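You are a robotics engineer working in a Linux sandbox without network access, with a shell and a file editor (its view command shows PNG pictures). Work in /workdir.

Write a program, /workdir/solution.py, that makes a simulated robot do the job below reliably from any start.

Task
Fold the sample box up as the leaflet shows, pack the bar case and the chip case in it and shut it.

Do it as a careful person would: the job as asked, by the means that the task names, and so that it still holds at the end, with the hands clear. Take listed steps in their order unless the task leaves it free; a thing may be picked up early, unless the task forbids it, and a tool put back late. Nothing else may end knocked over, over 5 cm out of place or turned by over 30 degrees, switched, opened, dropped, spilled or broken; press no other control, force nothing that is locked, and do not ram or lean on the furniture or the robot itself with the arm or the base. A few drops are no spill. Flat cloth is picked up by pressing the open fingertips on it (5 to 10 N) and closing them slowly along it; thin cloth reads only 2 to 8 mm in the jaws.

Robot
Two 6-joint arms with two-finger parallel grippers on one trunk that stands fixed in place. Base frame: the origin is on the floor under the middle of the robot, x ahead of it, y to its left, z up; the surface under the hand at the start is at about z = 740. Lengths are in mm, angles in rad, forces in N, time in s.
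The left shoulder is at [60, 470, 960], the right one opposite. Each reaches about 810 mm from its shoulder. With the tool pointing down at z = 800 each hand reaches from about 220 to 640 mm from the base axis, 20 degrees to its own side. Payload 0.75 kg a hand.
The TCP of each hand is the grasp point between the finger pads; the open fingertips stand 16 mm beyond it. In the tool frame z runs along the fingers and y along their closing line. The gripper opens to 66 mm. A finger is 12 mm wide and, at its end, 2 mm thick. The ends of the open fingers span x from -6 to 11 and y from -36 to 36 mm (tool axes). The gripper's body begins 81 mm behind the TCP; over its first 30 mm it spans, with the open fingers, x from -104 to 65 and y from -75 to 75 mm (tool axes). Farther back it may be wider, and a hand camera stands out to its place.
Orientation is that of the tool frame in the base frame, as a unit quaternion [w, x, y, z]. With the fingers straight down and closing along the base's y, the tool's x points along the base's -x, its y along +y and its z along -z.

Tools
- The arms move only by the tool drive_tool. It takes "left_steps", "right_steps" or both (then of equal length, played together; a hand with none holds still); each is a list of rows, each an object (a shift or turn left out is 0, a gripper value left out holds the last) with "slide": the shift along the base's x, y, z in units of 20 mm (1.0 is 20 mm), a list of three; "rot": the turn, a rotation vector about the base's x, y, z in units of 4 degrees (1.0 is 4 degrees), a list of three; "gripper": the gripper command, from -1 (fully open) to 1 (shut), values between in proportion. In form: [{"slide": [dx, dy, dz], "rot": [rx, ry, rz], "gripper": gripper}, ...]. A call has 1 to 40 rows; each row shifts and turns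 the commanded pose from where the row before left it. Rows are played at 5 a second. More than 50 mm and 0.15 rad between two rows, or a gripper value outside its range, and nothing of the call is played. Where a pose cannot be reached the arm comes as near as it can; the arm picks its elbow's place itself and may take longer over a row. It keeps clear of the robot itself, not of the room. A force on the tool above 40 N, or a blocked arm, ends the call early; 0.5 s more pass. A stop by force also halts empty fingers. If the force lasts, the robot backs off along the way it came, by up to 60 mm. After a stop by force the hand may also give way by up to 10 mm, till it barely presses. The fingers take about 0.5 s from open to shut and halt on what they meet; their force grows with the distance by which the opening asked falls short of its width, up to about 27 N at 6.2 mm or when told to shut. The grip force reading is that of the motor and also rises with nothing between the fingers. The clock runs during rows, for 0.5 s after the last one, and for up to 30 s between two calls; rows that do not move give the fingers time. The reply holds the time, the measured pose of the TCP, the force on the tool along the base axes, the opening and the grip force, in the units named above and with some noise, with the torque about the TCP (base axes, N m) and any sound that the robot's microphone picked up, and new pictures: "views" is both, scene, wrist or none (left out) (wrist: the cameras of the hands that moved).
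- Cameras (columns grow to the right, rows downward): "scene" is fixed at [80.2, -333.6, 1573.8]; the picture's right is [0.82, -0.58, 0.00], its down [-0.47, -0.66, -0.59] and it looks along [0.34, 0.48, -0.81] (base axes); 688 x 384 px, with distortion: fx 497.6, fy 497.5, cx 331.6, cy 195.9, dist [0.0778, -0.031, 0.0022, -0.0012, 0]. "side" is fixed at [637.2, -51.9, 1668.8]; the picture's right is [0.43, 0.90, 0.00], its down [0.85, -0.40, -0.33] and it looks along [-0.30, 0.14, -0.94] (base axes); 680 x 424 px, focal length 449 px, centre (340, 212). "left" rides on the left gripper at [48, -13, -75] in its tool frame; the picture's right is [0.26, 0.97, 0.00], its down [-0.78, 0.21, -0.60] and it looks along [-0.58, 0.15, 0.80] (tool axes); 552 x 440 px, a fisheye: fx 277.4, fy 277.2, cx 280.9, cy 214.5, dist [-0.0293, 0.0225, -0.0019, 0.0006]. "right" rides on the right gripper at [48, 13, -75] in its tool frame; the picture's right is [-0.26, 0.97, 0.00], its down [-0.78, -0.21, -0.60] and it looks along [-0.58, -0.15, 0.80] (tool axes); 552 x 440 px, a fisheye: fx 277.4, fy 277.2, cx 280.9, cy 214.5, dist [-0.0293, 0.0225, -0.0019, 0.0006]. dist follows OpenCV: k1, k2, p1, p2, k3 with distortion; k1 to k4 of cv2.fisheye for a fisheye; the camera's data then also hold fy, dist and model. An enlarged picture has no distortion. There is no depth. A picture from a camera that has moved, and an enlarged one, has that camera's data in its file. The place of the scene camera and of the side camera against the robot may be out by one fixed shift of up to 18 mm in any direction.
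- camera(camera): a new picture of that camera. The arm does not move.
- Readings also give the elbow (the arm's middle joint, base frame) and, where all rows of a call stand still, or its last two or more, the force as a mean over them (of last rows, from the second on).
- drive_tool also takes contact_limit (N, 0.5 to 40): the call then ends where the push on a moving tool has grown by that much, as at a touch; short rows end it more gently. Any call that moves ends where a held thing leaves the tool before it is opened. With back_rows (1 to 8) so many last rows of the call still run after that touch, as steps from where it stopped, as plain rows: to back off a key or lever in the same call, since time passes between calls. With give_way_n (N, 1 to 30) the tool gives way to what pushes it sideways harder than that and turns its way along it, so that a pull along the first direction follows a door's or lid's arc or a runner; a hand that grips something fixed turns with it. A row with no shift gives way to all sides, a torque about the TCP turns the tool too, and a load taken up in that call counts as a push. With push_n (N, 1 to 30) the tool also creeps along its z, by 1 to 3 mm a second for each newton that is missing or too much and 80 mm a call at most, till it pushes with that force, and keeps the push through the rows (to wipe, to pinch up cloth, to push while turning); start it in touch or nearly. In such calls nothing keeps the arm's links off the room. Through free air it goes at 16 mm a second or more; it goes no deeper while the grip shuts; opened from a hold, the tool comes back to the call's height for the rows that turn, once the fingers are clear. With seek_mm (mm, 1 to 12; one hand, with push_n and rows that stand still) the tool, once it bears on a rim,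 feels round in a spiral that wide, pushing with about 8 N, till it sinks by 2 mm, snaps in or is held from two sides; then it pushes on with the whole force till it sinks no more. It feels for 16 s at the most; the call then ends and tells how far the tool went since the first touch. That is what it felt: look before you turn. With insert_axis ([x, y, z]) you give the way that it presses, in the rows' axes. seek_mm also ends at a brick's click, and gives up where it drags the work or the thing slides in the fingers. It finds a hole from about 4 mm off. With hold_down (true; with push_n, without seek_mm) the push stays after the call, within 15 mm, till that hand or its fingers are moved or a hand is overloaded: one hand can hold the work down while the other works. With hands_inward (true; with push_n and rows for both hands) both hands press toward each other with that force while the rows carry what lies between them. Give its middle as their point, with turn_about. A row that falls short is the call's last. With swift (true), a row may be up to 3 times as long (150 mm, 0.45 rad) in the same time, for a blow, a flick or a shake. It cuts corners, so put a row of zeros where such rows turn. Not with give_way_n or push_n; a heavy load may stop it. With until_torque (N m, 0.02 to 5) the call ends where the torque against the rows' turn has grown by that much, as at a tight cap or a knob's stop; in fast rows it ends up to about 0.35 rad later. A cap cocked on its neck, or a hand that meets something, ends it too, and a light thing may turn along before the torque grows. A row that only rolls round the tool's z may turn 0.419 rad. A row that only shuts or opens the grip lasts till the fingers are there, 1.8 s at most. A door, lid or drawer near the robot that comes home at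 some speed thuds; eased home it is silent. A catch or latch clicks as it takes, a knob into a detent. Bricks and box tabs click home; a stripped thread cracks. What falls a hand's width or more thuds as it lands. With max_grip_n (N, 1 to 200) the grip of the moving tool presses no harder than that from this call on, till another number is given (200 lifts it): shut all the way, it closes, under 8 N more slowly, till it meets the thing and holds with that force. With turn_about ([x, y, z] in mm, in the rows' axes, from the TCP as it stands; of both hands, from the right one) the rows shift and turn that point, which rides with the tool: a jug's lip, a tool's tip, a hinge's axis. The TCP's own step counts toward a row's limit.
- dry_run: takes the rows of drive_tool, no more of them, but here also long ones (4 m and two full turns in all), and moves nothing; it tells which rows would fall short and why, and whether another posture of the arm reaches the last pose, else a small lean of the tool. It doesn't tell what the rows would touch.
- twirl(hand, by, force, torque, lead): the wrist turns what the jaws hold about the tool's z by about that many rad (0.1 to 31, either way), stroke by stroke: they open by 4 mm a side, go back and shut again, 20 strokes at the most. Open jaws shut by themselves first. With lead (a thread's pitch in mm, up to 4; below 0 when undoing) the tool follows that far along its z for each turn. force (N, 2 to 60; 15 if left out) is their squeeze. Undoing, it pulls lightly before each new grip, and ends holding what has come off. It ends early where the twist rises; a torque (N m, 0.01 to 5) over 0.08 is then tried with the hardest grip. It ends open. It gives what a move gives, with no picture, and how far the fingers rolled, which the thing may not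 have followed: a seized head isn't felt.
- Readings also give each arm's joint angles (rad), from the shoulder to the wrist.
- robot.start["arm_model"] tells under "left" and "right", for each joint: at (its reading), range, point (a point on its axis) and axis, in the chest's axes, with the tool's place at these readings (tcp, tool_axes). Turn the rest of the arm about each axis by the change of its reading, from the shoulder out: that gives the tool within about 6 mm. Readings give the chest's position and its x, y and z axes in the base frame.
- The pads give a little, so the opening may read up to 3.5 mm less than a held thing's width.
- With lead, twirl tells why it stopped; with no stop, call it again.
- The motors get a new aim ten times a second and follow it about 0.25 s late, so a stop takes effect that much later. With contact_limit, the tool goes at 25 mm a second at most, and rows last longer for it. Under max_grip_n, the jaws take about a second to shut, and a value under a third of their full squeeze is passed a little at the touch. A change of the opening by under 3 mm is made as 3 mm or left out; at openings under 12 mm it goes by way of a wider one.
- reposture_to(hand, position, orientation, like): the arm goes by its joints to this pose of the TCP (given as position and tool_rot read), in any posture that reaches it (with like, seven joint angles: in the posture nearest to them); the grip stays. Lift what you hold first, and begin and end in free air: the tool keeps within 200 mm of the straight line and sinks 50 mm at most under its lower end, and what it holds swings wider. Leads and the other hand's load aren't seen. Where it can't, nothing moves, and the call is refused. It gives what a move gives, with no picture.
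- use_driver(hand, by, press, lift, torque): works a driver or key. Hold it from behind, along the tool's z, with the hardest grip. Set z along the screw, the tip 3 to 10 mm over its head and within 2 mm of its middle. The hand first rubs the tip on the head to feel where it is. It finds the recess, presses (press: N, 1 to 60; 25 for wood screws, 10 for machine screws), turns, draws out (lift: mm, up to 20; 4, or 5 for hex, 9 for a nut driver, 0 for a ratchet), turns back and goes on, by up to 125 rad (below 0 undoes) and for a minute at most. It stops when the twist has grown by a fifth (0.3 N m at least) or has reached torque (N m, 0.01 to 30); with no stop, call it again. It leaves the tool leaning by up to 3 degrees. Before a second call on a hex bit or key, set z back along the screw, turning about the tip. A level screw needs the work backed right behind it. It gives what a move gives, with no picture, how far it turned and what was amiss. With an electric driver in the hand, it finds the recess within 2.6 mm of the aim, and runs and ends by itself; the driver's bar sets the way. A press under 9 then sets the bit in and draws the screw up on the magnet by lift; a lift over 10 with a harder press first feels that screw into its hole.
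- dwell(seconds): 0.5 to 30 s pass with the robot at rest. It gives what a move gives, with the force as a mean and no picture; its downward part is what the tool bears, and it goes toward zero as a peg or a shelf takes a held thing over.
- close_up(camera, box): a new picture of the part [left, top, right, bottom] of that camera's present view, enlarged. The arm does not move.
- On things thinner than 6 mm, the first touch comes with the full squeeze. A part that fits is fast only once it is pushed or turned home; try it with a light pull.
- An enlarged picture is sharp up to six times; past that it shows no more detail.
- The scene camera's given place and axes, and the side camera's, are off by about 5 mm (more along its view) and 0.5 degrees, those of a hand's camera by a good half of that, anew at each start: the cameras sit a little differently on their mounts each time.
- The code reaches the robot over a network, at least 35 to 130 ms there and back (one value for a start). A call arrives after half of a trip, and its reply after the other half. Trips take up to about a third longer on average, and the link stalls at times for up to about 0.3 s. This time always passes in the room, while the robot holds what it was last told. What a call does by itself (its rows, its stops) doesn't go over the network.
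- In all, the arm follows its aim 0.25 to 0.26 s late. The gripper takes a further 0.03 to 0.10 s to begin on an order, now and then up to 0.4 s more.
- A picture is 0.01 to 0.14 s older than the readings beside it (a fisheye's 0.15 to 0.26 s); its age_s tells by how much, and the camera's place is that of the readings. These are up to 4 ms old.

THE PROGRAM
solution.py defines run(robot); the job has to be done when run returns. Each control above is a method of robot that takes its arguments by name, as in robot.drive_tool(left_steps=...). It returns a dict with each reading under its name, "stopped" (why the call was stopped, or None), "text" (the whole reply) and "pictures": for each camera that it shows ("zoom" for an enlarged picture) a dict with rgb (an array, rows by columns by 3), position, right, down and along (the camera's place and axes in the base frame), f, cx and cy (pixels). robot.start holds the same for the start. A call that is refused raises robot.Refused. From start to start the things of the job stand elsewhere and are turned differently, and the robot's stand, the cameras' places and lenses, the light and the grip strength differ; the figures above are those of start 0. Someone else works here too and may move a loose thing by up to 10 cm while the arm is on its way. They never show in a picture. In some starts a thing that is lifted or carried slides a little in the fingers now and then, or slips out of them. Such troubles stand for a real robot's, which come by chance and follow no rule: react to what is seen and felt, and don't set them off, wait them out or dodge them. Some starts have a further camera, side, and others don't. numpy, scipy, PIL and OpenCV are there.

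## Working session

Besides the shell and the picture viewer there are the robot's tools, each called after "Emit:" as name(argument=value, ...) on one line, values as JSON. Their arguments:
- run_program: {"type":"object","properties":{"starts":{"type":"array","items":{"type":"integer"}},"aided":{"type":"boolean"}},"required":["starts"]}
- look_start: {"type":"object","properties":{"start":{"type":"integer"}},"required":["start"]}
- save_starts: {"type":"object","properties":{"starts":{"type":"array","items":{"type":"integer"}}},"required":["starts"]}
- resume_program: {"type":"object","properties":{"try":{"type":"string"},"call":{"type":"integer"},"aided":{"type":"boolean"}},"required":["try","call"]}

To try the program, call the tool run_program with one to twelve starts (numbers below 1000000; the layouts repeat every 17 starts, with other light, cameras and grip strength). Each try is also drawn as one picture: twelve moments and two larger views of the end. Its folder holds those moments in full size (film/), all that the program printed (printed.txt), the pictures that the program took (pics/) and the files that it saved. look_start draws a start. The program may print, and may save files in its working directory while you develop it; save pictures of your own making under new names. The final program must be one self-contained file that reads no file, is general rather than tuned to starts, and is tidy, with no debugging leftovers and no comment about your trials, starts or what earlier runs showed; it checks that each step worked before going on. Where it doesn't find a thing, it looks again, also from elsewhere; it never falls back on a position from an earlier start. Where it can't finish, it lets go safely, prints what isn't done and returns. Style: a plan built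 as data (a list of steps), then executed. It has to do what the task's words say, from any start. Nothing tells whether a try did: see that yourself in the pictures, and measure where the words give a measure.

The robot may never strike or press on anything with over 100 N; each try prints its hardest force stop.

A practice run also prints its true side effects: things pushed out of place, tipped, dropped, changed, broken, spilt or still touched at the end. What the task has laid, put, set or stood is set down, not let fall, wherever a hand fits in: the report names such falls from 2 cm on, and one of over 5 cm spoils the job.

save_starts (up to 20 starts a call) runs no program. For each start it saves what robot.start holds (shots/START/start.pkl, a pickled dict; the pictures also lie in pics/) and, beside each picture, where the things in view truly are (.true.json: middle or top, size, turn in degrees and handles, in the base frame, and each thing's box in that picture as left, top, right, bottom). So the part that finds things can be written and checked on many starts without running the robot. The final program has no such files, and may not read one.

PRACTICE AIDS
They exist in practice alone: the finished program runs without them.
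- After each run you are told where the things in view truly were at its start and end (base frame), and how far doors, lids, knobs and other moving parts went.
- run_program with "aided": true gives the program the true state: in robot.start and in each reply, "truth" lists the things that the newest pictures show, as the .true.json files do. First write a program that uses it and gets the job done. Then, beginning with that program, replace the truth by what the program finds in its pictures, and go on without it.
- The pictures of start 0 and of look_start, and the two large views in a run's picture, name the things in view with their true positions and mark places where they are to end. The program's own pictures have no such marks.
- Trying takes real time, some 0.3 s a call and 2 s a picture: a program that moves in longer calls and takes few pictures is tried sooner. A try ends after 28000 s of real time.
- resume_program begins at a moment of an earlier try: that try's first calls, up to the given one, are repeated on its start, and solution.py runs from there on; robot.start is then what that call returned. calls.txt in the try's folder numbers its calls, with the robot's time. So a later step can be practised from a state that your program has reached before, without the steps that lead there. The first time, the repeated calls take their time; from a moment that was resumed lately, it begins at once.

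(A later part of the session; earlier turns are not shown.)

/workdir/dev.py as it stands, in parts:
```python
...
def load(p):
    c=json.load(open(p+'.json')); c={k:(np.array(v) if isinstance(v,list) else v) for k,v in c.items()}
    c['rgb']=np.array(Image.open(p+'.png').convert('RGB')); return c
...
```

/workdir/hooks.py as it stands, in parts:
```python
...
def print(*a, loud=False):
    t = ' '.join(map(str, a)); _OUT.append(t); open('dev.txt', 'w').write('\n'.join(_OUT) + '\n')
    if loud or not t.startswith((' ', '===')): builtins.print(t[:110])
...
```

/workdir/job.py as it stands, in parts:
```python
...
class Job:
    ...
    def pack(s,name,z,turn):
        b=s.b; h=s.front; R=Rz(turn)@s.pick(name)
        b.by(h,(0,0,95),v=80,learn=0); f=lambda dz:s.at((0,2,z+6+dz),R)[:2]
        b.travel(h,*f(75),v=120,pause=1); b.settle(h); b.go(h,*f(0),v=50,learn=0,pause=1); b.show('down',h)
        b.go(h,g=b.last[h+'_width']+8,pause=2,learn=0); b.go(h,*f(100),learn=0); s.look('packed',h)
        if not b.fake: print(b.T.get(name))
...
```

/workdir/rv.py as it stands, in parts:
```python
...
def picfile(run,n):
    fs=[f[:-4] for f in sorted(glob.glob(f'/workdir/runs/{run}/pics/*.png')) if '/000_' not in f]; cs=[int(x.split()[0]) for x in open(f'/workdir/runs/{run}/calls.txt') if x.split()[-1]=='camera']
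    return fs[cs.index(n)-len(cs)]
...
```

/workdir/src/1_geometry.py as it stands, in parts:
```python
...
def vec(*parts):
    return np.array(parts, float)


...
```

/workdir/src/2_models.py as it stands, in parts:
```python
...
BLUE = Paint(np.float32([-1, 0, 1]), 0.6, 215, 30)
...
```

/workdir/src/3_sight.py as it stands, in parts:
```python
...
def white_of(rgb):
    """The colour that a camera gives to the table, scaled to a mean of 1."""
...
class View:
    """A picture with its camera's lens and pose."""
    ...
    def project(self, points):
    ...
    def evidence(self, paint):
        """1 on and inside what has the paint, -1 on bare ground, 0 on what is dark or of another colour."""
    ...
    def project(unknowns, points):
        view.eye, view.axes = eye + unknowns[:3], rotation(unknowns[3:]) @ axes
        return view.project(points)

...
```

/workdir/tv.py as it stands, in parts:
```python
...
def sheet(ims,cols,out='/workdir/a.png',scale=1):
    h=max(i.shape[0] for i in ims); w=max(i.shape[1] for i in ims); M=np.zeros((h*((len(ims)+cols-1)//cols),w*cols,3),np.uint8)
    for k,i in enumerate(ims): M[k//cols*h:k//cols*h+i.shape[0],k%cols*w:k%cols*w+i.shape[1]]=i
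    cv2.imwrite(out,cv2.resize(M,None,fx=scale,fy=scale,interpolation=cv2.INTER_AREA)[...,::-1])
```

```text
truly, at the start (base frame, mm): sample box middle [306.0, 80.0, 741.0], turned -22.0 degrees; bar case middle [371.0, -176.0, 748.0], turned 140.0 degrees; sample box inside top [307.0, 81.0, 743.0], turned -22.0 degrees; chip case middle [514.0, -49.0, 748.0], turned -119.0 degrees; sample box right front ear middle [368.0, -35.0, 741.0], turned to -0.0 degrees (shut 90.0, open 0.0); sample box inner wall middle [250.0, -60.0, 741.0], turned to -0.0 degrees (shut 90.0, open 0.0); sample box wall top middle [262.0, -30.0, 741.0], turned to -0.0 degrees (shut 90.0, open 0.0); sample box right side middle [399.0, 42.0, 741.0], turned to -0.0 degrees (shut 90.0, open 0.0); sample box front wall middle [274.0, 0.0, 741.0], turned to -0.0 degrees (shut 90.0, open 0.0); sample box back wall middle [338.0, 159.0, 741.0], turned to -0.0 degrees (shut 90.0, open 0.0); sample box right back ear middle [430.0, 119.0, 741.0], turned to 0.0 degrees (shut 90.0, open 0.0); sample box left back ear middle [244.0, 194.0, 741.0], turned to 0.0 degrees (shut 90.0, open 0.0); sample box left side middle [213.0, 117.0, 741.0], turned to -0.0 degrees (shut 90.0, open 0.0); sample box lid middle [368.0, 234.0, 741.0], turned to -0.0 degrees (shut 90.0, open 0.0); sample box right lid wing middle [450.0, 204.0, 741.0], turned to 0.0 degrees (shut 90.0, open 0.0); sample box left lid wing middle [288.0, 269.0, 741.0], turned to 0.0 degrees (shut 90.0, open 0.0)
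truly, at the end (base frame, mm): sample box middle [324.0, 5.0, 741.0], turned -15.0 degrees; bar case middle [285.0, -372.0, 748.0], turned -90.0 degrees; sample box inside top [325.0, 6.0, 743.0], turned -15.0 degrees; chip case middle [451.0, -378.0, 748.0], turned -90.0 degrees; sample box left lid wing middle [285.0, 191.0, 742.0], turned to 0.8 degrees (shut 90.0, open 0.0); sample box lid middle [368.0, 165.0, 741.0], turned to 0.0 degrees (shut 90.0, open 0.0); sample box back wall middle [347.0, 87.0, 741.0], turned to -0.0 degrees (shut 90.0, open 0.0); sample box left back ear middle [249.0, 111.0, 742.0], turned to 0.3 degrees (shut 90.0, open 0.0); sample box front wall middle [301.0, -78.0, 742.0], turned to 0.0 degrees (shut 90.0, open 0.0); sample box right side middle [421.0, -22.0, 742.0], turned to 0.3 degrees (shut 90.0, open 0.0); sample box left side middle [227.0, 31.0, 742.0], turned to 0.2 degrees (shut 90.0, open 0.0); sample box wall top middle [293.0, -109.0, 742.0], turned to 0.0 degrees (shut 90.0, open 0.0); sample box lid flap middle [388.0, 238.0, 742.0], turned to 0.7 degrees (shut 90.0, open 0.0); sample box right front ear middle [399.0, -102.0, 742.0], turned to -0.0 degrees (shut 90.0, open 0.0); sample box left front ear middle [205.0, -48.0, 742.0], turned to 0.1 degrees (shut 90.0, open 0.0); sample box right back ear middle [443.0, 58.0, 742.0], turned to 0.3 degrees (shut 90.0, open 0.0)
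truly, parts that move: sample box right front ear turns from 90 (shut) to 0 (open) degrees: -0 at the start, -0 to -0 on the way, -0 at the end; sample box inner wall turns from 90 (shut) to 0 (open) degrees: -0 at the start, -0 to -0 on the way, 0 at the end; sample box wall top turns from 90 (shut) to 0 (open) degrees: -0 at the start, -0 to -0 on the way, 0 at the end; sample box right side turns from 90 (shut) to 0 (open) degrees: -0 at the start, -0 to 0.3 on the way, 0.3 at the end; sample box front wall turns from 90 (shut) to 0 (open) degrees: -0 at the start, -0 to 0.1 on the way, 0 at the end; sample box back wall turns from 90 (shut) to 0 (open) degrees: -0 at the start, -0.1 to 0.1 on the way, -0 at the end; sample box right back ear turns from 90 (shut) to 0 (open) degrees: 0 at the start, 0 to 0.3 on the way, 0.3 at the end; sample box left back ear turns from 90 (shut) to 0 (open) degrees: 0 at the start, 0 to 0.4 on the way, 0.3 at the end
bring the blank between the hands: stopped in row 3 (left hand): the force on the tool passed its limit at 40 
bring the blank between the hands: stopped in row 3 (left hand): the force on the tool passed its limit at 40 
bring the blank between the hands: stopped in row 3 (left hand): the force on the tool passed its limit at 40 
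Not done: bring the blank between the hands

start 26: the program ran to its end; ended at 246 s after 158 calls; force stops 1, the hardest at 40 N; side effects: sample box is still touched; picture: runs/056_start26/film.png
truly, at the start (base frame, mm): sample box middle [267.0, 46.0, 741.0], turned 36.0 degrees; bar case middle [317.0, -196.0, 748.0], turned -127.0 degrees; sample box inside top [266.0, 47.0, 743.0], turned 36.0 degrees; chip case middle [479.0, -71.0, 748.0], turned -40.0 degrees; sample box inner wall middle [355.0, -76.0, 741.0], turned to -0.0 degrees (shut 90.0, open 0.0); sample box wall top middle [336.0, -50.0, 741.0], turned to -0.0 degrees (shut 90.0, open 0.0); sample box back wall middle [217.0, 115.0, 741.0], turned to -0.0 degrees (shut 90.0, open 0.0); sample box right side middle [349.0, 104.0, 741.0], turned to -0.0 degrees (shut 90.0, open 0.0); sample box left front ear middle [234.0, -80.0, 741.0], turned to -0.0 degrees (shut 90.0, open 0.0); sample box right back ear middle [301.0, 171.0, 741.0], turned to 0.0 degrees (shut 90.0, open 0.0); sample box front wall middle [318.0, -24.0, 741.0], turned to -0.0 degrees (shut 90.0, open 0.0); sample box right front ear middle [397.0, 37.0, 741.0], turned to -0.0 degrees (shut 90.0, open 0.0); sample box left side middle [186.0, -13.0, 741.0], turned to -0.0 degrees (shut 90.0, open 0.0); sample box left back ear middle [138.0, 54.0, 741.0], turned to 0.0 degrees (shut 90.0, open 0.0); sample box lid middle [171.0, 181.0, 741.0], turned to -0.0 degrees (shut 90.0, open 0.0); sample box right lid wing middle [240.0, 234.0, 741.0], turned to 0.0 degrees (shut 90.0, open 0.0)
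truly, at the end (base frame, mm): sample box middle [325.0, 9.0, 741.0], turned 30.0 degrees; bar case middle [291.0, -366.0, 748.0], turned -90.0 degrees; sample box inside top [324.0, 11.0, 743.0], turned 30.0 degrees; chip case middle [458.0, -365.0, 748.0], turned 90.0 degrees; sample box left front ear middle [279.0, -112.0, 742.0], turned to 0.1 degrees (shut 90.0, open 0.0); sample box back wall middle [282.0, 84.0, 742.0], turned to 0.1 degrees (shut 90.0, open 0.0); sample box wall top middle [383.0, -93.0, 742.0], turned to -0.5 degrees (shut 90.0, open 0.0); sample box inner wall middle [399.0, -121.0, 742.0], turned to 0.4 degrees (shut 90.0, open 0.0); sample box front wall middle [367.0, -65.0, 742.0], turned to 0.1 degrees (shut 90.0, open 0.0); sample box right side middle [412.0, 60.0, 742.0], turned to 0.2 degrees (shut 90.0, open 0.0); sample box left side middle [237.0, -41.0, 742.0], turned to 0.2 degrees (shut 90.0, open 0.0); sample box right back ear middle [371.0, 131.0, 742.0], turned to 0.3 degrees (shut 90.0, open 0.0); sample box right front ear middle [453.0, -12.0, 742.0], turned to 0.0 degrees (shut 90.0, open 0.0); sample box left back ear middle [196.0, 31.0, 742.0], turned to 0.4 degrees (shut 90.0, open 0.0); sample box lid middle [242.0, 154.0, 742.0], turned to -0.1 degrees (shut 90.0, open 0.0); sample box right lid wing middle [316.0, 199.0, 742.0], turned to 0.2 degrees (shut 90.0, open 0.0)
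truly, parts that move: sample box inner wall turns from 90 (shut) to 0 (open) degrees: -0 at the start, -0 to 0.5 on the way, 0.4 at the end; sample box wall top turns from 90 (shut) to 0 (open) degrees: -0 at the start, -0.5 to -0 on the way, -0.5 at the end; sample box back wall turns from 90 (shut) to 0 (open) degrees: -0 at the start, -0 to 0.1 on the way, 0.1 at the end; sample box right side turns from 90 (shut) to 0 (open) degrees: -0 at the start, -0 to 0.2 on the way, 0.2 at the end; sample box left front ear turns from 90 (shut) to 0 (open) degrees: -0 at the start, -0.3 to 0.2 on the way, 0.1 at the end; sample box right back ear turns from 90 (shut) to 0 (open) degrees: 0 at the start, 0 to 0.3 on the way, 0.3 at the end; sample box front wall turns from 90 (shut) to 0 (open) degrees: -0 at the start, -0 to 0.1 on the way, 0.1 at the end; sample box right front ear turns from 90 (shut) to 0 (open) degrees: -0 at the start, -0 to -0 on the way, 0 at the end
bring the blank between the hands: the sample box is not as it was
bring the blank between the hands: the sample box is not as it was
bring the blank between the hands: stopped in row 3 (right hand): the force on the tool passed its limit at 40
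Not done: bring the blank between the hands

start 27: the program ran to its end; ended at 497 s after 288 calls; force stops 2, the hardest at 40 N; side effects: sample box is still touched; sample box lid is still touched; picture: runs/056_start27/film.png
truly, at the start (base frame, mm): sample box middle [464.0, 90.0, 741.0], turned -26.0 degrees; bar case middle [354.0, -173.0, 748.0], turned -145.0 degrees; sample box inside top [465.0, 92.0, 743.0], turned -26.0 degrees; chip case middle [600.0, -103.0, 748.0], turned -177.0 degrees; sample box left side middle [374.0, 134.0, 741.0], turned to -0.0 degrees (shut 90.0, open 0.0); sample box left back ear middle [410.0, 209.0, 741.0], turned to 0.0 degrees (shut 90.0, open 0.0); sample box back wall middle [502.0, 168.0, 741.0], turned to -0.0 degrees (shut 90.0, open 0.0); sample box left front ear middle [338.0, 60.0, 741.0], turned to -0.0 degrees (shut 90.0, open 0.0); sample box left lid wing middle [460.0, 280.0, 741.0], turned to 0.0 degrees (shut 90.0, open 0.0); sample box front wall middle [427.0, 13.0, 741.0], turned to -0.0 degrees (shut 90.0, open 0.0); sample box lid middle [537.0, 240.0, 741.0], turned to -0.0 degrees (shut 90.0, open 0.0); sample box wall top middle [413.0, -16.0, 741.0], turned to -0.0 degrees (shut 90.0, open 0.0); sample box right side middle [555.0, 46.0, 741.0], turned to -0.0 degrees (shut 90.0, open 0.0); sample box right back ear middle [591.0, 121.0, 741.0], turned to 0.0 degrees (shut 90.0, open 0.0); sample box inner wall middle [399.0, -45.0, 741.0], turned to -0.0 degrees (shut 90.0, open 0.0); sample box right front ear middle [519.0, -28.0, 741.0], turned to -0.0 degrees (shut 90.0, open 0.0)
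truly, at the end (base frame, mm): sample box middle [327.0, 2.0, 741.0], turned -18.0 degrees; bar case middle [288.0, -372.0, 748.0], turned -91.0 degrees; sample box inside top [327.0, 4.0, 743.0], turned -18.0 degrees; chip case middle [458.0, -378.0, 748.0], turned -91.0 degrees; sample box left lid wing middle [296.0, 190.0, 742.0], turned to 0.6 degrees (shut 90.0, open 0.0); sample box lid middle [378.0, 161.0, 741.0], turned to 0.0 degrees (shut 90.0, open 0.0); sample box back wall middle [353.0, 84.0, 741.0], turned to -0.0 degrees (shut 90.0, open 0.0); sample box left back ear middle [256.0, 112.0, 742.0], turned to 0.2 degrees (shut 90.0, open 0.0); sample box front wall middle [300.0, -79.0, 742.0], turned to 0.0 degrees (shut 90.0, open 0.0); sample box right side middle [422.0, -28.0, 742.0], turned to 0.3 degrees (shut 90.0, open 0.0); sample box left side middle [231.0, 33.0, 742.0], turned to 0.3 degrees (shut 90.0, open 0.0); sample box wall top middle [290.0, -110.0, 742.0], turned to -0.0 degrees (shut 90.0, open 0.0); sample box lid flap middle [401.0, 233.0, 742.0], turned to 0.7 degrees (shut 90.0, open 0.0); sample box right front ear middle [397.0, -107.0, 742.0], turned to 0.1 degrees (shut 90.0, open 0.0); sample box left front ear middle [205.0, -45.0, 742.0], turned to 0.2 degrees (shut 90.0, open 0.0); sample box right back ear middle [448.0, 50.0, 742.0], turned to 0.3 degrees (shut 90.0, open 0.0)
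truly, parts that move: sample box left side turns from 90 (shut) to 0 (open) degrees: -0 at the start, -0 to 0.4 on the way, 0.3 at the end; sample box left back ear turns from 90 (shut) to 0 (open) degrees: 0 at the start, 0 to 0.3 on the way, 0.2 at the end; sample box back wall turns from 90 (shut) to 0 (open) degrees: -0 at the start, -0.1 to 0.1 on the way, -0 at the end; sample box left front ear turns from 90 (shut) to 0 (open) degrees: -0 at the start, -0 to 0.3 on the way, 0.2 at the end; sample box left lid wing turns from 90 (shut) to 0 (open) degrees: 0 at the start, 0 to 0.6 on the way, 0.6 at the end; sample box front wall turns from 90 (shut) to 0 (open) degrees: -0 at the start, -0 to 0.1 on the way, 0 at the end; sample box lid turns from 90 (shut) to 0 (open) degrees: -0 at the start, -0.1 to 0.1 on the way, 0 at the end; sample box wall top turns from 90 (shut) to 0 (open) degrees: -0 at the start, -0 to -0 on the way, -0 at the end
bring the blank between the hands: the box does not come to the workplace
bring the blank between the hands: stopped in row 3 (left hand): the force on the tool passed its limit at 40 
bring the blank between the hands: stopped in row 3 (left hand): the force on the tool passed its limit at 40 
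Not done: bring the blank between the hands

start 32: the program ran to its end; ended at 1598 s after 865 calls; force stops 2, the hardest at 40 N; side effects: sample box flap is still touched; picture: runs/056_start32/film.png
truly, at the start (base frame, mm): sample box middle [482.0, 217.0, 741.0], turned 162.0 degrees; bar case middle [377.0, -119.0, 748.0], turned 175.0 degrees; sample box inside top [482.0, 215.0, 743.0], turned 162.0 degrees; chip case middle [505.0, -125.0, 748.0], turned -88.0 degrees; sample box front wall middle [509.0, 298.0, 741.0], turned to -0.0 degrees (shut 90.0, open 0.0); sample box right side middle [387.0, 249.0, 741.0], turned to -0.0 degrees (shut 90.0, open 0.0); sample box right front ear middle [413.0, 327.0, 741.0], turned to -0.0 degrees (shut 90.0, open 0.0); sample box wall top middle [520.0, 329.0, 741.0], turned to -0.0 degrees (shut 90.0, open 0.0); sample box inner wall middle [530.0, 359.0, 741.0], turned to -0.0 degrees (shut 90.0, open 0.0); sample box back wall middle [455.0, 135.0, 741.0], turned to -0.0 degrees (shut 90.0, open 0.0); sample box right back ear middle [361.0, 170.0, 741.0], turned to 0.0 degrees (shut 90.0, open 0.0); sample box left side middle [578.0, 185.0, 741.0], turned to -0.0 degrees (shut 90.0, open 0.0); sample box left front ear middle [604.0, 263.0, 741.0], turned to -0.0 degrees (shut 90.0, open 0.0); sample box left back ear middle [551.0, 107.0, 741.0], turned to 0.0 degrees (shut 90.0, open 0.0); sample box lid flap middle [406.0, -13.0, 741.0], turned to -0.0 degrees (shut 90.0, open 0.0); sample box lid middle [430.0, 59.0, 741.0], turned to -0.0 degrees (shut 90.0, open 0.0)
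truly, at the end (base frame, mm): sample box middle [338.0, 205.0, 741.0], turned -164.0 degrees; bar case middle [343.0, 192.0, 767.0], turned 15.0 degrees; sample box inside top [339.0, 204.0, 743.0], turned -164.0 degrees; chip case middle [341.0, 194.0, 751.0], turned -74.0 degrees; sample box lid flap middle [391.0, 20.0, 844.0], turned to 68.8 degrees (shut 90.0, open 0.0); sample box lid middle [380.0, 58.0, 794.0], turned to 5.6 degrees (shut 90.0, open 0.0); sample box left lid wing middle [440.0, 83.0, 812.0], turned to 95.3 degrees (shut 90.0, open 0.0); sample box right lid wing middle [309.0, 46.0, 812.0], turned to 76.5 degrees (shut 90.0, open 0.0); sample box back wall middle [361.0, 125.0, 754.0], turned to 25.8 degrees (shut 90.0, open 0.0); sample box left back ear middle [394.0, 165.0, 771.0], turned to 89.7 degrees (shut 90.0, open 0.0); sample box wall top middle [324.0, 257.0, 799.0], turned to 91.4 degrees (shut 90.0, open 0.0); sample box right back ear middle [312.0, 143.0, 771.0], turned to 90.0 degrees (shut 90.0, open 0.0); sample box front wall middle [323.0, 260.0, 771.0], turned to 89.5 degrees (shut 90.0, open 0.0); sample box inner wall middle [325.0, 253.0, 771.0], turned to 87.9 degrees (shut 90.0, open 0.0); sample box left side middle [408.0, 225.0, 771.0], turned to 89.4 degrees (shut 90.0, open 0.0); sample box right side middle [270.0, 186.0, 771.0], turned to 89.8 degrees (shut 90.0, open 0.0)
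truly, parts that move: sample box front wall turns from 90 (shut) to 0 (open) degrees: -0 at the start, -3.1 to 90.5 on the way, 89.5 at the end; sample box right side turns from 90 (shut) to 0 (open) degrees: -0 at the start, -0 to 149.9 on the way, 89.8 at the end; sample box right front ear turns from 90 (shut) to 0 (open) degrees: -0 at the start, -32.7 to 153 on the way, 89.6 at the end; sample box wall top turns from 90 (shut) to 0 (open) degrees: -0 at the start, -0.9 to 96.7 on the way, 91.4 at the end; sample box inner wall turns from 90 (shut) to 0 (open) degrees: -0 at the start, -0.1 to 108.6 on the way, 87.9 at the end; sample box back wall turns from 90 (shut) to 0 (open) degrees: -0 at the start, -0.5 to 90.4 on the way, 25.8 at the end; sample box right back ear turns from 90 (shut) to 0 (open) degrees: 0 at the start, -33.1 to 153 on the way, 90 at the end; sample box left side turns from 90 (shut) to 0 (open) degrees: -0 at the start, -0 to 146.9 on the way, 89.4 at the end
bring the blank between the hands: the box does not come to the workplace
bring the blank between the hands: stopped in row 3 (left hand): the force on the tool passed its limit at 40 
fold up the near side: stopped in row 3 (left hand): the force on the tool passed its limit at 40 N (the readi
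fold up the far side: the far side stands at 3 degrees
fold in the far wing: the far wing stands at 83 degrees
pack the bar case: the bar case does not lie in the box
pack the bar case: the bar case is not as it was
pack the bar case: the bar case is not as it was
Not done: pack the bar case

start 33: the program ran to its end; ended at 62 s after 49 calls; force stops 0; side effects: none; picture: runs/056_start33/film.png
truly, at the start (base frame, mm): sample box middle [523.0, 218.0, 741.0], turned -22.0 degrees; bar case middle [328.0, -10.0, 748.0], turned 92.0 degrees; sample box inside top [524.0, 220.0, 743.0], turned -22.0 degrees; chip case middle [596.0, -53.0, 748.0], turned 110.0 degrees; sample box left front ear middle [399.0, 179.0, 741.0], turned to -0.0 degrees (shut 90.0, open 0.0); sample box left side middle [430.0, 256.0, 741.0], turned to -0.0 degrees (shut 90.0, open 0.0); sample box left back ear middle [460.0, 332.0, 741.0], turned to 0.0 degrees (shut 90.0, open 0.0); sample box front wall middle [491.0, 139.0, 741.0], turned to -0.0 degrees (shut 90.0, open 0.0); sample box wall top middle [479.0, 109.0, 741.0], turned to -0.0 degrees (shut 90.0, open 0.0); sample box inner wall middle [467.0, 79.0, 741.0], turned to -0.0 degrees (shut 90.0, open 0.0); sample box back wall middle [555.0, 298.0, 741.0], turned to -0.0 degrees (shut 90.0, open 0.0); sample box left lid wing middle [505.0, 407.0, 741.0], turned to 0.0 degrees (shut 90.0, open 0.0); sample box lid middle [585.0, 373.0, 741.0], turned to -0.0 degrees (shut 90.0, open 0.0); sample box right front ear middle [586.0, 104.0, 741.0], turned to -0.0 degrees (shut 90.0, open 0.0); sample box right side middle [617.0, 181.0, 741.0], turned to -0.0 degrees (shut 90.0, open 0.0);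 sample box right back ear middle [647.0, 258.0, 741.0], turned to 0.0 degrees (shut 90.0, open 0.0)
truly, at the end (base frame, mm): sample box middle [523.0, 218.0, 741.0], turned -22.0 degrees; bar case middle [328.0, -10.0, 748.0], turned 92.0 degrees; sample box inside top [524.0, 220.0, 743.0], turned -22.0 degrees; chip case middle [596.0, -53.0, 748.0], turned 110.0 degrees; sample box right front ear middle [586.0, 104.0, 741.0], turned to -0.0 degrees (shut 90.0, open 0.0); sample box inner wall middle [467.0, 79.0, 741.0], turned to -0.0 degrees (shut 90.0, open 0.0); sample box wall top middle [479.0, 109.0, 741.0], turned to -0.0 degrees (shut 90.0, open 0.0); sample box front wall middle [491.0, 139.0, 741.0], turned to -0.0 degrees (shut 90.0, open 0.0); sample box left side middle [430.0, 256.0, 741.0], turned to -0.0 degrees (shut 90.0, open 0.0); sample box right side middle [617.0, 181.0, 741.0], turned to -0.0 degrees (shut 90.0, open 0.0); sample box left front ear middle [399.0, 179.0, 741.0], turned to -0.0 degrees (shut 90.0, open 0.0); sample box left back ear middle [460.0, 332.0, 741.0], turned to 0.0 degrees (shut 90.0, open 0.0); sample box left lid wing middle [505.0, 407.0, 741.0], turned to 0.0 degrees (shut 90.0, open 0.0); sample box back wall middle [555.0, 298.0, 741.0], turned to -0.0 degrees (shut 90.0, open 0.0); tag roll middle [878.0, -190.0, 760.0], turned -105.0 degrees; sample box right back ear middle [647.0, 258.0, 741.0], turned to 0.0 degrees (shut 90.0, open 0.0)
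truly, parts that move: sample box left front ear turns from 90 (shut) to 0 (open) degrees: -0 at the start, -0 to -0 on the way, -0 at the end; sample box left side turns from 90 (shut) to 0 (open) degrees: -0 at the start, -0 to -0 on the way, -0 at the end; sample box left back ear turns from 90 (shut) to 0 (open) degrees: 0 at the start, 0 to 0 on the way, 0 at the end; sample box front wall turns from 90 (shut) to 0 (open) degrees: -0 at the start, -0 to -0 on the way, -0 at the end; sample box wall top turns from 90 (shut) to 0 (open) degrees: -0 at the start, -0 to -0 on the way, -0 at the end; sample box inner wall turns from 90 (shut) to 0 (open) degrees: -0 at the start, -0 to -0 on the way, -0 at the end; sample box back wall turns from 90 (shut) to 0 (open) degrees: -0 at the start, -0 to -0 on the way, -0 at the end; sample box left lid wing turns from 90 (shut) to 0 (open) degrees: 0 at the start, 0 to 0 on the way, 0 at the end
set the bar case aside: the bar case is not as it was
set the bar case aside: the bar case is not as it was
set the bar case aside: the bar case is not as it was
Not done: set the bar case aside
```

```bash
cd /workdir
for s in 20 26; do echo "#### $s"; sed -n '/=== 2/,$p' runs/056_start$s/dev.txt | cut -c1-170 | head -70; done; for s in 22 33; do echo "#### $s"; cat runs/056_start$s/dev.txt | cut -c1-170; done
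```

```text
#### 20
=== 2 set the chip case aside | call 60 t 90
  [63]l sam 165/0 mv[-4.   2.  -0.1] d[ 6.8  3.7 -0.6]
  [64]r sam 105/12 mv[ 0.4 -1.1  0.4] d[ 7.2  2.6 -0.2]
  [66]l sam 87/1 mv[ 2.4 -2.6 -0.3] d[ 9.7  0.1 -0.6]
    [70]l press:7 e[-0.2  2.1  0.5] F[ 0  3 22] w11.4/0.0
   STOP[71] stopped in row 3 (left hand): the force on the tool passed its limit at 40 N (the readings are from 
    [71]l drag:4 e[0. 0. 0.] F[0 0 4] w11.7/0.1
bring the blank between the hands: stopped in row 3 (left hand): the force on the tool passed its limit at 40 N (the readings are from after the stop)
  [77]l sam 170/0 mv[-1.9  1.7 -0. ] d[ 6.8  3.7 -0.6]
  [78]r sam 104/5 mv[2.7 2.2 0.3] d[ 9.5  5.9 -0.3]
  [79]l sam 170/0 mv[-2.5 -1.6 -0.1] d[ 7.   4.4 -0.4]
  [80]r sam 104/7 mv[1.9 0.9 0.4] d[9.  5.3 0. ]
  [82]l sam 87/0 mv[ 1.6 -4.3 -0.2] d[10.6  0.9 -0.2]
    [87]l press:7 e[0.9 1.4 0.4] F[ 1 -1 17] w11.9/0.1
    [88]l drag:4 e[-1.2  1.7  0. ] F[ 4 11 13] w11.9/0.1
    [89]l drag:5 e[-1.3  1.6  0. ] F[-1  4 14] w11.9/0.0
  [93]l sam 262/0 mv[-7.1 21.4 -4.1] d[ 6.5  2.4 -0.3]
  [94]r sam 127/0 mv[ 1.5 -2.7  0.4] d[ 8.  -0.3  0. ]
  [96]l sam 111/0 mv[ 2.1  0.4 -0.2] d[10.2  0.1 -0.2]
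    [99]l press:7 e[0.1 1.5 0.5] F[ 0  5 15] w12.1/0.1
  [101]r sam 74/0 mv[-4.1 -2.5  0.1] d[ 6.1 -2.3 -0. ]
    [106]r press:7 e[-2.2 -0.8  2. ] F[ 6 -2 24] w12.3/0.3
    [107]r drag:4 e[-11.2  -0.7   0. ] F[16 -3  9] w13.6/3.2
    [108]r drag:5 e[-9.3 -1.9 -0.4] F[-16  -8  29] w10.1/0.1
  [115]l sam 51/135 mv[  2.6 -44.   10.6] d[  7.1  -1.3 -31. ] BAD
bring the blank between the hands: the sample box is not as it was
  [118]l sam 27/145 mv[  9.8 -13.4  -3.7] d[  7.1  -1.3 -31. ] BAD
  [122] locate sample box 2.69 [337.1  20.7  30. ]
  [123]l sam 217/0 mv[ 2.6 -0.7  1.1] d[5.7 2.  0.1]
  [124]r sam 152/0 mv[ 5.5  0.3 -0.4] d[11.2  2.2 -0.3]
  [125]l sam 219/0 mv[-4.2  0.2  0.5] d[7.1 2.4 0.3]
  [126]r sam 144/0 mv[ 1.1 -1.7  0.1] d[8.2 0.7 0.4]
  [128]l sam 108/0 mv[ 1.9 -0.5  0. ] d[10.1  0.2  0.4]
    [133]l press:7 e[0.6 1.7 1.5] F[ 2 -1 13] w11.9/0.0
  [135]r sam 75/0 mv[-4.2 -1.8  0. ] d[ 5.9 -1.6  0.4]
    [140]r press:7 e[-4.  -1.2  1.8] F[ 3  1 17] w12.1/0.1
    [141]r drag:4 e[-16.5   3.3  -0.1] F[ 8 -2  6] w11.9/0.1
   STOP[142] stopped in row 3 (right hand): the force on the tool passed its limit at 40 N (the readings are from
    [142]r drag:5 e[0. 0. 0.] F[-3 -2  8] w10.1/0.0
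bring the blank between the hands: stopped in row 3 (right hand): the force on the tool passed its limit at 40 N (the readings are from after the stop)
Not done: bring the blank between the hands
#### 26
=== 2 set the chip case aside | call 63 t 91
  [66]l sam 145/0 mv[ 0.6  1.3 -0.2] d[ 2.4 -4.2 -0.5]
  [67]r sam 120/0 mv[-1.9  1.7  0.2] d[ 0.5 -2.6 -0.4]
  [69]r sam 65/0 mv[ 1.8  0.3 -0.2] d[ 2.3 -2.2 -0.5]
    [74]r press:7 e[-0.7  0.4  2.5] F[ 6  5 18] w11.6/0.0
    [75]r drag:4 e[-0.8  0.2  2.1] F[-12   2  13] w11.4/0.1
    [76]r drag:5 e[-0.5  0.2  2. ] F[ 4  1 17] w11.4/0.1
  [80]l sam 228/0 mv[-16.9   9.3   0.8] d[ 2.1 -2.7  0.3]
  [81]r sam 130/0 mv[-1.3  0.7  0.1] d[ 0.8 -1.9  0.4]
  [83]l sam 124/0 mv[2.8 0.6 0.2] d[ 3.6 -1.3  0.6]
    [88]l press:7 e[0.5 1.2 1.8] F[ 1  4 12] w11.6/0.2
  [90]r sam 80/0 mv[-4.7 -2.4 -0.2] d[-1.1 -3.8  0.4]
    [95]r press:7 e[-3.1 -0.2  1.3] F[ 1 -2 22] w11.6/0.4
    [96]r drag:4 e[-11.6  -0.1   0. ] F[14 -6  5] w10.2/0.1
    [97]r drag:5 e[-10.2  -0.9  -0.5] F[-22  -8  30] w13.2/4.3
  [104]l sam 55/120 mv[ -0.2 -48.   11.7] d[  1.9  -3.8 -33. ] BAD
bring the blank between the hands: the sample box is not as it was
  [107]l sam 32/165 mv[  8.5 -19.3   0.8] d[  1.9  -3.8 -33. ] BAD
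  [111] locate sample box 2.27 [328.9  16.2  30. ]
  [112]l sam 243/0 mv[-0.3 -8.2  3.1] d[ 1.6 -4.   0.1]
  [113]r sam 128/0 mv[-0.3  1.5  0.2] d[ 1.3 -2.5  0.3]
  [114]l sam 244/0 mv[ 0.3 -1.3 -0.2] d[ 1.7 -3.9  0.1]
  [115]r sam 129/0 mv[-0.   1.1  0.2] d[ 1.7 -2.7  0.3]
  [117]l sam 118/0 mv[1.2 0.9 0.1] d[ 2.9 -1.8  0.4]
    [120]l press:7 e[0.2 1.2 1.8] F[ 2  1 16] w11.6/0.1
  [122]r sam 87/0 mv[-3.2 -2.4 -0. ] d[-0.3 -3.3  0.4]
    [127]r press:7 e[-3.7  0.5  1.3] F[ 4 -1 25] w12.2/0.5
    [128]r drag:4 e[-9.8  0.6 -0.4] F[15 -3  7] w10.8/0.1
    [129]r drag:5 e[-9.   0.5 -0.6] F[-19  -7  31] w11.6/0.0
  [136]l sam 52/123 mv[  0.6 -48.1  10.6] d[  0.7  -3.3 -32. ] BAD
bring the blank between the hands: the sample box is not as it was
  [139]l sam 32/153 mv[ 10.3 -21.9  -1.4] d[  0.7  -3.3 -32. ] BAD
  [143] locate sample box 2.31 [326.7  11.7  30. ]
  [144]l sam 254/0 mv[ 0.7 -5.   1.7] d[ 1.4 -4.2 -0.3]
  [145]r sam 130/0 mv[0.1 1.4 0.2] d[ 1.5 -2.8 -0. ]
  [146]l sam 255/0 mv[ 0.  -1.3 -0.2] d[ 1.5 -4.1 -0.2]
  [147]r sam 129/0 mv[0.3 1.4 0.2] d[ 1.9 -2.7 -0.1]
  [149]l sam 111/0 mv[1.  0.8 0.2] d[ 2.8 -2.   0.1]
    [152]l press:7 e[0.8 0.4 1.8] F[ 1  0 19] w12.4/0.1
  [154]r sam 86/0 mv[-3.1 -2.1  0. ] d[-0.3 -4.1  0.1]
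    [156]r press:7 e[-0.9  0.1  1.4] F[ 6  3 17] w12.0/0.0
    [157]r drag:4 e[-12.8   1.7  -0.6] F[ 8 -5 11] w12.8/2.8
   STOP[158] stopped in row 3 (right hand): the force on the tool passed its limit at 40 N (the readings are from
    [158]r drag:5 e[0. 0. 0.] F[-6 -3  7] w12.0/0.0
bring the blank between the hands: stopped in row 3 (right hand): the force on the tool passed its limit at 40 N (the readings are from after the stop)
Not done: bring the blank between the hands
#### 22
  [6] locate sample box 2.68 [384.  80.  36.]
  [6] locate bar case 0.70 [ 460.  -52. -144.]
  [6] locate chip case 1.61 [ 380. -240.  -60.]
  [8]l sam 208/0 mv[ 2.4 -1.4  0.1] d[8.4 1.6 3.1]
  [10]l sam 244/0 mv[-2.  -1.6 -2.2] d[ 6.3 -0.   0.9]
  [12]l sam 204/0 mv[-1.6  3.5  0.1] d[4.8 3.5 1.1]
  [15]r sam 152/0 mv[-5.  -3.1 -0.8] d[-0.3  0.5  0.3]
  [17]r sam 188/0 mv[-2.6 -1.8 -0.4] d[-2.9 -1.4 -0.2]
  [19]r sam 122/0 mv[-0.4 -0.6 -0. ] d[-3.3 -2.  -0.2]
=== 0 find the blank | call 21 t 32
    [22]r pick:13 e[-2.4 -3.8 -2.8] F[-14  -4   0] w66.0/0.0
  [23]r bar 0/17 mv[0. 0. 0.] d[196.  74.  44.] BAD
set the bar case aside: the bar case is not as it was
  [29]l sam 257/0 mv[-0.2 -1.2 -0.1] d[-3.5 -3.2 -0.3]
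  [30]r sam 146/0 mv[-0.5  3.9  0.1] d[-3.9  0.7 -0.2]
  [34] locate bar case 0.69 [ 780. -500.  120.]
    [35]r draw_nearer:7 e[-4.5 -2.2 11.2] F[-24  17   1] w29.9/0.0
  [36]r bar 0/43 mv[0. 0. 0.] d[ 516. -374.  -52.] BAD
set the bar case aside: the bar case is not as it was
   STOP[38] stopped in row 2 (right hand): the force on the tool passed its limit at 40 N (the readings are from
set the bar case aside: stopped in row 2 (right hand): the force on the tool passed its limit at 40 N (the readings are from after the stop)
Not done: set the bar case aside
#### 33
  [6] locate sample box 2.94 [524. 224. -24.]
  [6] locate bar case 0.81 [600. -48. -66.]
  [6] locate chip case 1.86 [600. -48. -66.]
  [8]l sam 274/0 mv[ 7.3 -7.   3. ] d[ 8.3 -1.   1. ]
  [10]l sam 206/0 mv[-0.2 -0.2 -0.7] d[ 8.1 -1.2  0.3]
  [12]l sam 257/0 mv[-3.6  5.4  0.3] d[4.5 4.2 0.6]
  [15]r sam 191/0 mv[-1.5 -3.6 -0.3] d[3.  0.6 0.3]
  [17]r sam 183/0 mv[-0.1 -0.7  0.1] d[ 2.9 -0.1  0.4]
  [19]r sam 69/0 mv[-0.7 -1.5 -0.2] d[ 2.2 -1.6  0.2]
=== 0 find the blank | call 21 t 33
  [23]r bar 0/38 mv[0. 0. 0.] d[272. -38.  22.] BAD
set the bar case aside: the bar case is not as it was
  [29]l sam 260/0 mv[-0.2 -0.5  0. ] d[ 2.1 -2.   0.2]
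  [30]r sam 266/0 mv[0.8 2.7 0. ] d[2.9 0.7 0.3]
  [34] locate bar case 0.91 [600. -56. 112.]
  [36]r bar 0/32 mv[0. 0. 0.] d[272. -46.  20.] BAD
set the bar case aside: the bar case is not as it was
  [42]l sam 260/0 mv[-0.4 -1.7  0.1] d[ 2.5 -1.1  0.4]
  [43]r sam 267/0 mv[ 0.3  1.7 -0.1] d[2.7 0.6 0.3]
  [47] locate bar case 0.93 [600. -56. 112.]
  [49]r bar 0/32 mv[0. 0. 0.] d[272. -46.  20.] BAD
set the bar case aside: the bar case is not as it was
Not done: set the bar case aside
```

```bash
cd /workdir; for s in 17 32 25 27; do echo "#### $s"; sed -n '/=== 2/,/=== 3/p' runs/056_start$s/dev.txt | grep -A1 -E 'press:7|drag:5|STOP' | grep -v '^--' | grep -vE 'r sam' | cut -c1-90 | head -36; done
```

```text
#### 17
    [72]l press:7 e[-1.5  1.   2.4] F[ 0  1 16] w11.6/0.2
    [73]l drag:4 e[-2.4  2.4  2.2] F[-2 11 14] w11.9/0.2
    [74]l drag:5 e[-2.8  1.2  2. ] F[-1  2 20] w11.9/0.5
  [78]l sam 238/0 mv[16.5  4.8 -4.9] d[-2.3 -1.2  0.4]
    [86]r press:7 e[-1.3 -1.9  1.8] F[ 3  6 19] w11.9/0.1
    [87]r drag:4 e[-5.1 -5.9  1.8] F[10 13  6] w12.5/1.8
    [88]r drag:5 e[-3.5 -3.8  1.4] F[ -6 -11  18] w12.2/1.1
  [92]l sam 206/0 mv[ 1.3 -0.5 -1.4] d[-1.7 -0.5  0.1]
    [100]r press:7 e[ 0.  -0.5  1.9] F[ 1  1 14] w12.5/0.0
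  [102]l sam 124/0 mv[-1.8  1.8  0.4] d[-2.5  2.4  0.6]
    [107]l press:7 e[-1.1  1.7  2.3] F[ 0  2 29] w11.6/0.0
    [108]l drag:4 e[-9.1  2.3  2.9] F[14  0  8] w13.5/3.5
    [109]l drag:5 e[-7.8  2.   2.2] F[-19  13  32] w11.2/0.1
  [116]l sam 206/0 mv[  1.   -3.2 -12.9] d[-0.5  0.2  0.1]
    [122]r press:7 e[ 0.  -1.   1.8] F[ 2  1 16] w12.5/0.0
  [124]l sam 126/0 mv[-1.8  1.5  0.7] d[-1.7  1.6  0.5]
    [129]l press:7 e[-1.4  0.2  2.3] F[-12   6  25] w12.2/0.5
    [130]l drag:4 e[-9.1  1.   2.7] F[13  0 10] w14.2/4.1
    [131]l drag:5 e[-7.8  0.6  2. ] F[-17  13  32] w11.9/0.1
  [138]l sam 207/0 mv[  0.3  -3.3 -11.7] d[ 0.7 -0.6  0.3]
    [144]r press:7 e[-1.1 -1.2  1.6] F[ 2  5 15] w11.6/0.2
  [146]l sam 128/0 mv[-1.4  1.8  0.5] d[-0.4  2.   0.7]
    [148]l press:7 e[-1.1  1.1  2.1] F[ 6 -5 18] w11.6/0.0
    [149]l drag:4 e[-8.4  2.8  2.3] F[15  1  9] w13.5/3.6
    [150]l drag:5 e[-7.4  2.6  1.9] F[-16  12  31] w11.6/0.3
  [157]l sam 204/0 mv[  0.3  -3.1 -10.9] d[ 0.9 -1.1  0.1]
    [165]r press:7 e[-1.  -2.1  1.5] F[ 1  0 14] w12.2/0.0
  [167]l sam 126/0 mv[-1.4  1.4  0.5] d[0.1 1.6 0.5]
    [172]l press:7 e[-1.7  1.3  1.9] F[-1  3 25] w12.5/0.0
    [173]l drag:4 e[-9.6  1.   2.4] F[15  0  8] w14.5/3.9
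    [174]l drag:5 e[-8.9  0.8  1.8] F[-17  12  30] w12.2/0.1
  [181]l sam 209/0 mv[  1.2  -2.5 -10.2] d[ 1.3 -0.9 -0.2]
    [189]r press:7 e[-1.1 -2.5  2. ] F[-1 -4 12] w11.9/0.2
  [191]l sam 128/0 mv[-1.5  2.   0.5] d[-0.1  2.   0.3]
    [195]l press:7 e[-1.1  0.5  2. ] F[ 1  1 24] w12.2/0.3
    [196]l drag:4 e[-8.1  2.5  2.7] F[14 -1 10] w14.2/4.4
#### 32
    [68]l press:7 e[-1.7 -0.5  1.5] F[ 4  0 20] w11.7/0.5
    [69]l drag:4 e[-1.1 -1.2  0.3] F[ -7 -12  12] w11.7/0.3
    [70]l drag:5 e[-1.1 -1.3  0.3] F[ 7  5 12] w11.7/0.2
  [74]l sam 176/0 mv[26.1 31.8  5.4] d[ 0.9  0.8 -0.4]
    [82]l press:7 e[-1.6 -2.3  1.4] F[ 7  5 17] w12.1/0.0
    [83]l drag:4 e[-1.8 -1.6  1. ] F[ -6 -14  13] w12.5/0.0
    [84]l drag:5 e[-1.7 -1.6  1.1] F[-7 -6 14] w12.5/0.3
  [88]l sam 172/0 mv[2.9 3.3 0. ] d[-1.3  1.3 -0.2]
    [94]r press:7 e[-0.9  0.1  2.6] F[-4  9 12] w12.5/0.0
  [96]l sam 98/0 mv[-0.6  1.5  0.7] d[0.5 2.3 0.5]
    [99]l press:7 e[-0.3 -0.5  1.5] F[ 5  0 23] w12.5/0.0
    [100]l drag:4 e[-9.9 -0.9  1.7] F[14  0 11] w14.0/4.0
    [101]l drag:5 e[-8.5 -0.6  1.4] F[-19 -11  30] w11.7/0.1
  [108]l sam 172/0 mv[ -0.3  -1.4 -11.1] d[ 1.2 -0.1 -0.1]
    [116]r press:7 e[0.5 1.1 2.4] F[ 4 -6 16] w12.5/0.0
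  [118]l sam 98/0 mv[-0.6  1.3  0.8] d[1.2 1.1 0.3]
    [123]l press:7 e[-1.7 -0.5  1.4] F[ 4  3 24] w12.5/0.1
    [124]l drag:4 e[-10.   -2.4   2.1] F[13  0 10] w14.0/3.4
    [125]l drag:5 e[-8.  -1.7  1.8] F[-15 -10  29] w11.3/0.0
  [132]l sam 172/0 mv[ -0.2  -1.3 -10.7] d[ 1.  -0.2  0.3]
    [138]r press:7 e[-0.5  0.5  2.3] F[ 1 -1 13] w12.1/0.2
  [140]l sam 99/0 mv[-0.7  1.2  0.8] d[0.9 1.3 0.6]
    [143]l press:7 e[ 0.  -0.7  1.2] F[ 4  0 25] w12.1/0.1
    [144]l drag:4 e[-10.   -2.    1.7] F[15  2  9] w13.7/3.9
    [145]l drag:5 e[-8.2 -1.4  1.3] F[-15  -8  28] w11.3/0.1
  [152]l sam 174/0 mv[  0.   -1.4 -10.3] d[ 0.9 -0.  -0.3]
    [160]r press:7 e[-1.7  1.2  2.4] F[ 0  2 12] w11.3/0.1
  [162]l sam 97/0 mv[-0.3  1.2  0.7] d[1.3 0.9 0.1]
    [167]l press:7 e[-1.9 -1.3  1.5] F[ 1 -1 21] w11.7/0.0
    [168]l drag:4 e[-10.3  -1.4   1.9] F[14  0 10] w13.3/3.4
    [169]l drag:5 e[-8.9 -0.6  1.5] F[-17 -10  27] w11.3/0.1
  [176]l sam 172/0 mv[-0.5 -0.8 -9.9] d[1.8 0.1 0.1]
    [182]r press:7 e[ 0.3 -0.   2.6] F[ 3 -3 16] w11.3/0.1
  [184]l sam 97/0 mv[-0.5  0.8  0.7] d[1.9 1.6 0.4]
    [188]l press:7 e[-2.3 -2.3  1.5] F[-5 -4 25] w12.1/0.4
    [189]l drag:4 e[-8.5 -1.5  1.7] F[15  0 10] w13.3/3.1
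#### 25
    [71]l press:7 e[-2.   2.2  2.4] F[ 2  1 20] w12.2/0.4
    [72]l drag:4 e[2.2 0.4 2.3] F[-11  11  14] w12.2/0.1
    [73]l drag:5 e[2.3 0.5 2.4] F[ 6 -4 11] w12.2/0.0
  [77]l sam 249/0 mv[1.  1.4 1.5] d[ 4.  -0.6  0. ]
    [82]r press:7 e[-1.4 -1.7  1.8] F[ 2  7 13] w12.2/0.0
  [84]l sam 106/0 mv[-1.2  0.8  0.4] d[3.  3.1 0.3]
    [87]l press:7 e[-0.4  0.3  2. ] F[ 5  0 26] w11.9/0.1
    [88]l drag:4 e[-8.7  1.1  2.3] F[14  2 10] w12.6/3.0
    [89]l drag:5 e[-7.3  0.6  1.6] F[-18   9  31] w11.5/0.0
  [96]l sam 254/0 mv[  1.5  -4.  -19.2] d[ 5.4 -0.9 -0.2]
    [101]r press:7 e[-1.1 -0.8  1.9] F[ 2  4 16] w12.2/0.0
  [103]l sam 105/0 mv[-1.1  1.3  0.4] d[3.8 3.1 0.2]
    [108]l press:7 e[-2.6  1.9  2.2] F[ 3  0 23] w11.9/0.1
    [109]l drag:4 e[-10.    0.6   2.1] F[14  2  9] w12.9/2.4
   STOP[110] stopped in row 3 (left hand): the force on the tool passed its limit at 40 N 
    [110]l drag:5 e[0. 0. 0.] F[-1  1  6] w11.5/0.0
bring the blank between the hands: stopped in row 3 (left hand): the force on the tool pas
    [127]r press:7 e[-0.7 -0.4  1.9] F[-1 -4 11] w11.9/0.0
  [129]l sam 107/0 mv[-1.3  1.3  0.3] d[3.9 2.9 0.9]
    [132]l press:7 e[-0.4  0.7  1.8] F[-2  3 22] w11.5/0.6
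    [133]l drag:4 e[-9.5  0.6  2.3] F[14  1  9] w12.6/3.2
    [134]l drag:5 e[-8.1  0.2  1.8] F[-18  10  29] w11.2/0.0
  [141]l sam 249/0 mv[  0.8  -3.3 -17.4] d[ 5.7 -0.4  0.6]
    [146]r press:7 e[ 0.3 -0.8  2. ] F[-2 -8 13] w12.6/0.5
  [148]l sam 103/0 mv[-1.1  1.3  0.3] d[4.6 3.5 1. ]
    [153]l press:7 e[-2.1  1.8  2. ] F[-2  4 25] w12.2/0.1
    [154]l drag:4 e[-10.1   0.6   2.1] F[13  1  9] w12.9/2.9
   STOP[155] stopped in row 3 (left hand): the force on the tool passed its limit at 40 N 
    [155]l drag:5 e[0. 0. 0.] F[-1  2  7] w12.2/0.0
bring the blank between the hands: stopped in row 3 (left hand): the force on the tool pas
    [173]r press:7 e[-0.3 -1.   2. ] F[ 0 -2 12] w11.9/0.1
  [175]l sam 103/0 mv[-1.   1.1  0.3] d[5.5 3.4 0.7]
    [178]l press:7 e[-0.3  0.3  1.8] F[ 4  0 25] w12.2/0.0
    [179]l drag:4 e[-9.4  0.9  2.3] F[13  0  8] w12.9/3.0
    [180]l drag:5 e[-8.5  0.5  1.7] F[-18  11  31] w11.9/0.0
  [187]l sam 228/0 mv[  0.5  -3.7 -16. ] d[ 6.  -1.3 -0. ]
#### 27
    [64]l press:7 e[-0.2 -0.1  1.9] F[ 1  1 15] w11.5/0.0
    [65]l drag:4 e[-0.9  2.2  1.6] F[-5 10 12] w11.5/0.1
    [66]l drag:5 e[-1.   1.9  1.4] F[ 5 -2 18] w11.5/0.1
  [70]l sam 200/0 mv[35.2 15.3 -3. ] d[-8.4  7.3  1.3]
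    [75]r press:7 e[ 0.7 -1.   2.1] F[ 0 -5 19] w12.4/0.1
    [76]r drag:4 e[-1.9 -6.   2.2] F[ 5 14  7] w12.7/0.3
    [77]r drag:5 e[-1.4 -5.2  2.1] F[ -2 -18  22] w12.7/0.7
  [81]l sam 218/0 mv[ 8.4  3.1 -0.5] d[-6.2  5.1  1.5]
    [89]r press:7 e[-0.2 -1.3  2.2] F[ 2  4 13] w12.4/0.0
  [91]l sam 69/0 mv[-2.1  2.8  0.9] d[-7.5  8.3  1.6]
    [96]l press:7 e[-0.   0.8  1.6] F[ 9  0 20] w12.1/0.1
    [97]l drag:4 e[-10.3  -0.3   1.9] F[12  2  8] w13.3/2.9
    [98]l drag:5 e[-8.6 -0.3  1.4] F[-20   6  29] w10.8/0.1
  [105]l sam 208/0 mv[  0.5  -2.5 -26.5] d[-5.   5.8  1.5]
    [113]r press:7 e[-0.6 -1.   1.8] F[ 0  1 16] w12.4/0.4
  [115]l sam 76/0 mv[-1.3  1.8  1.1] d[-6.4  7.3  2. ]
    [120]l press:7 e[-2.7  0.6  0.9] F[ 1  1 24] w11.5/0.0
    [121]l drag:4 e[-9.8  0.3  1.8] F[13  3  8] w12.1/2.0
    [122]l drag:5 e[-8.9  0.1  1.2] F[-20   8  33] w11.5/0.1
  [129]l sam 215/0 mv[  0.1  -1.7 -24.8] d[-5.2  4.6  1.2]
    [134]r press:7 e[ 0.2 -1.   1.4] F[ 2  5 16] w12.1/0.0
  [136]l sam 79/0 mv[-1.6  2.5  1. ] d[-7.5  7.8  1.4]
    [141]l press:7 e[-3.4 -0.6  1.3] F[ 2  0 20] w12.1/0.0
    [142]l drag:4 e[-8.5  0.2  1.8] F[13  4  8] w13.0/2.3
    [143]l drag:5 e[-7.8  0.2  1.3] F[-20   8  30] w12.1/0.0
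  [150]l sam 214/0 mv[  1.   -3.1 -23.6] d[-5.4  5.6  1.4]
    [157]r press:7 e[-0.7 -0.8  1.7] F[ 1  2 18] w11.8/0.1
  [159]l sam 77/0 mv[-0.6  2.4  1. ] d[-6.8  7.9  1.7]
    [162]l press:7 e[-0.4  0.   1.3] F[ 7 -1 21] w12.4/0.3
    [163]l drag:4 e[-10.1  -1.2   1.7] F[12  3  7] w13.3/2.9
    [164]l drag:5 e[-9.1 -1.1  1.4] F[-19   8  29] w12.1/0.0
  [171]l sam 226/0 mv[ -0.4  -2.1 -22.1] d[-5.3  4.8  0.9]
    [179]r press:7 e[-0.1 -2.3  1.9] F[ 2 -1 16] w12.4/0.2
  [181]l sam 74/0 mv[-1.1  2.5  1.2] d[-6.8  7.8  1.3]
    [186]l press:7 e[-0.7  0.5  1.2] F[ 3  0 22] w11.5/0.4
    [187]l drag:4 e[-9.7  0.4  2. ] F[13  1  7] w12.4/3.0
```

```bash
cd /workdir; cat > t.py <<'E'
from rv import *
ims=[]
for run,ns in (('056_start22',(3,4,5,6)),('056_start33',(3,4,5,6))):
    W=dict()
    for n in ns:
        try: f=picfile(run,n)
        except ValueError: continue
        cam=f.split('_')[-1]; v=View(load(f),white_of(load(f'runs/{run}/pics/000_{cam}')['rgb'])); tr={'056_start22':(264,-126,748),'056_start33':(328,-10,748)}[run]
        p=np.int32(v.project(vec(*tr))); e=v.evidence(BLUE); im=np.dstack([np.uint8(e*110+120)]*3)
        crop=lambda m:cv2.resize(cv2.getRectSubPix(m,(110,110),tuple(map(float,p))),None,fx=2,fy=2,interpolation=cv2.INTER_NEAREST)
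        ims.append(np.vstack([crop(v.shot['rgb']),crop(im)])); print(run,cam,p,v.white,v.lit)
sheet(ims,8)
E
python3 t.py
```

```text
056_start22 scene [351 178] [1. 1. 1.] 203.8146
056_start22 right [409 149] [1. 1. 1.] 211.96045
056_start22 left [ 97 245] [1. 1. 1.] 206.9562
056_start22 side [357 262] [1. 1. 1.] 194.09793
056_start33 scene [386 191] [1. 1. 1.] 166.27635
056_start33 right [415 230] [1. 1. 1.] 201.80855
056_start33 left [144 236] [1.  1.  0.9] 203.07828
056_start33 side [337 332] [1. 1. 1.] 156.3736
```

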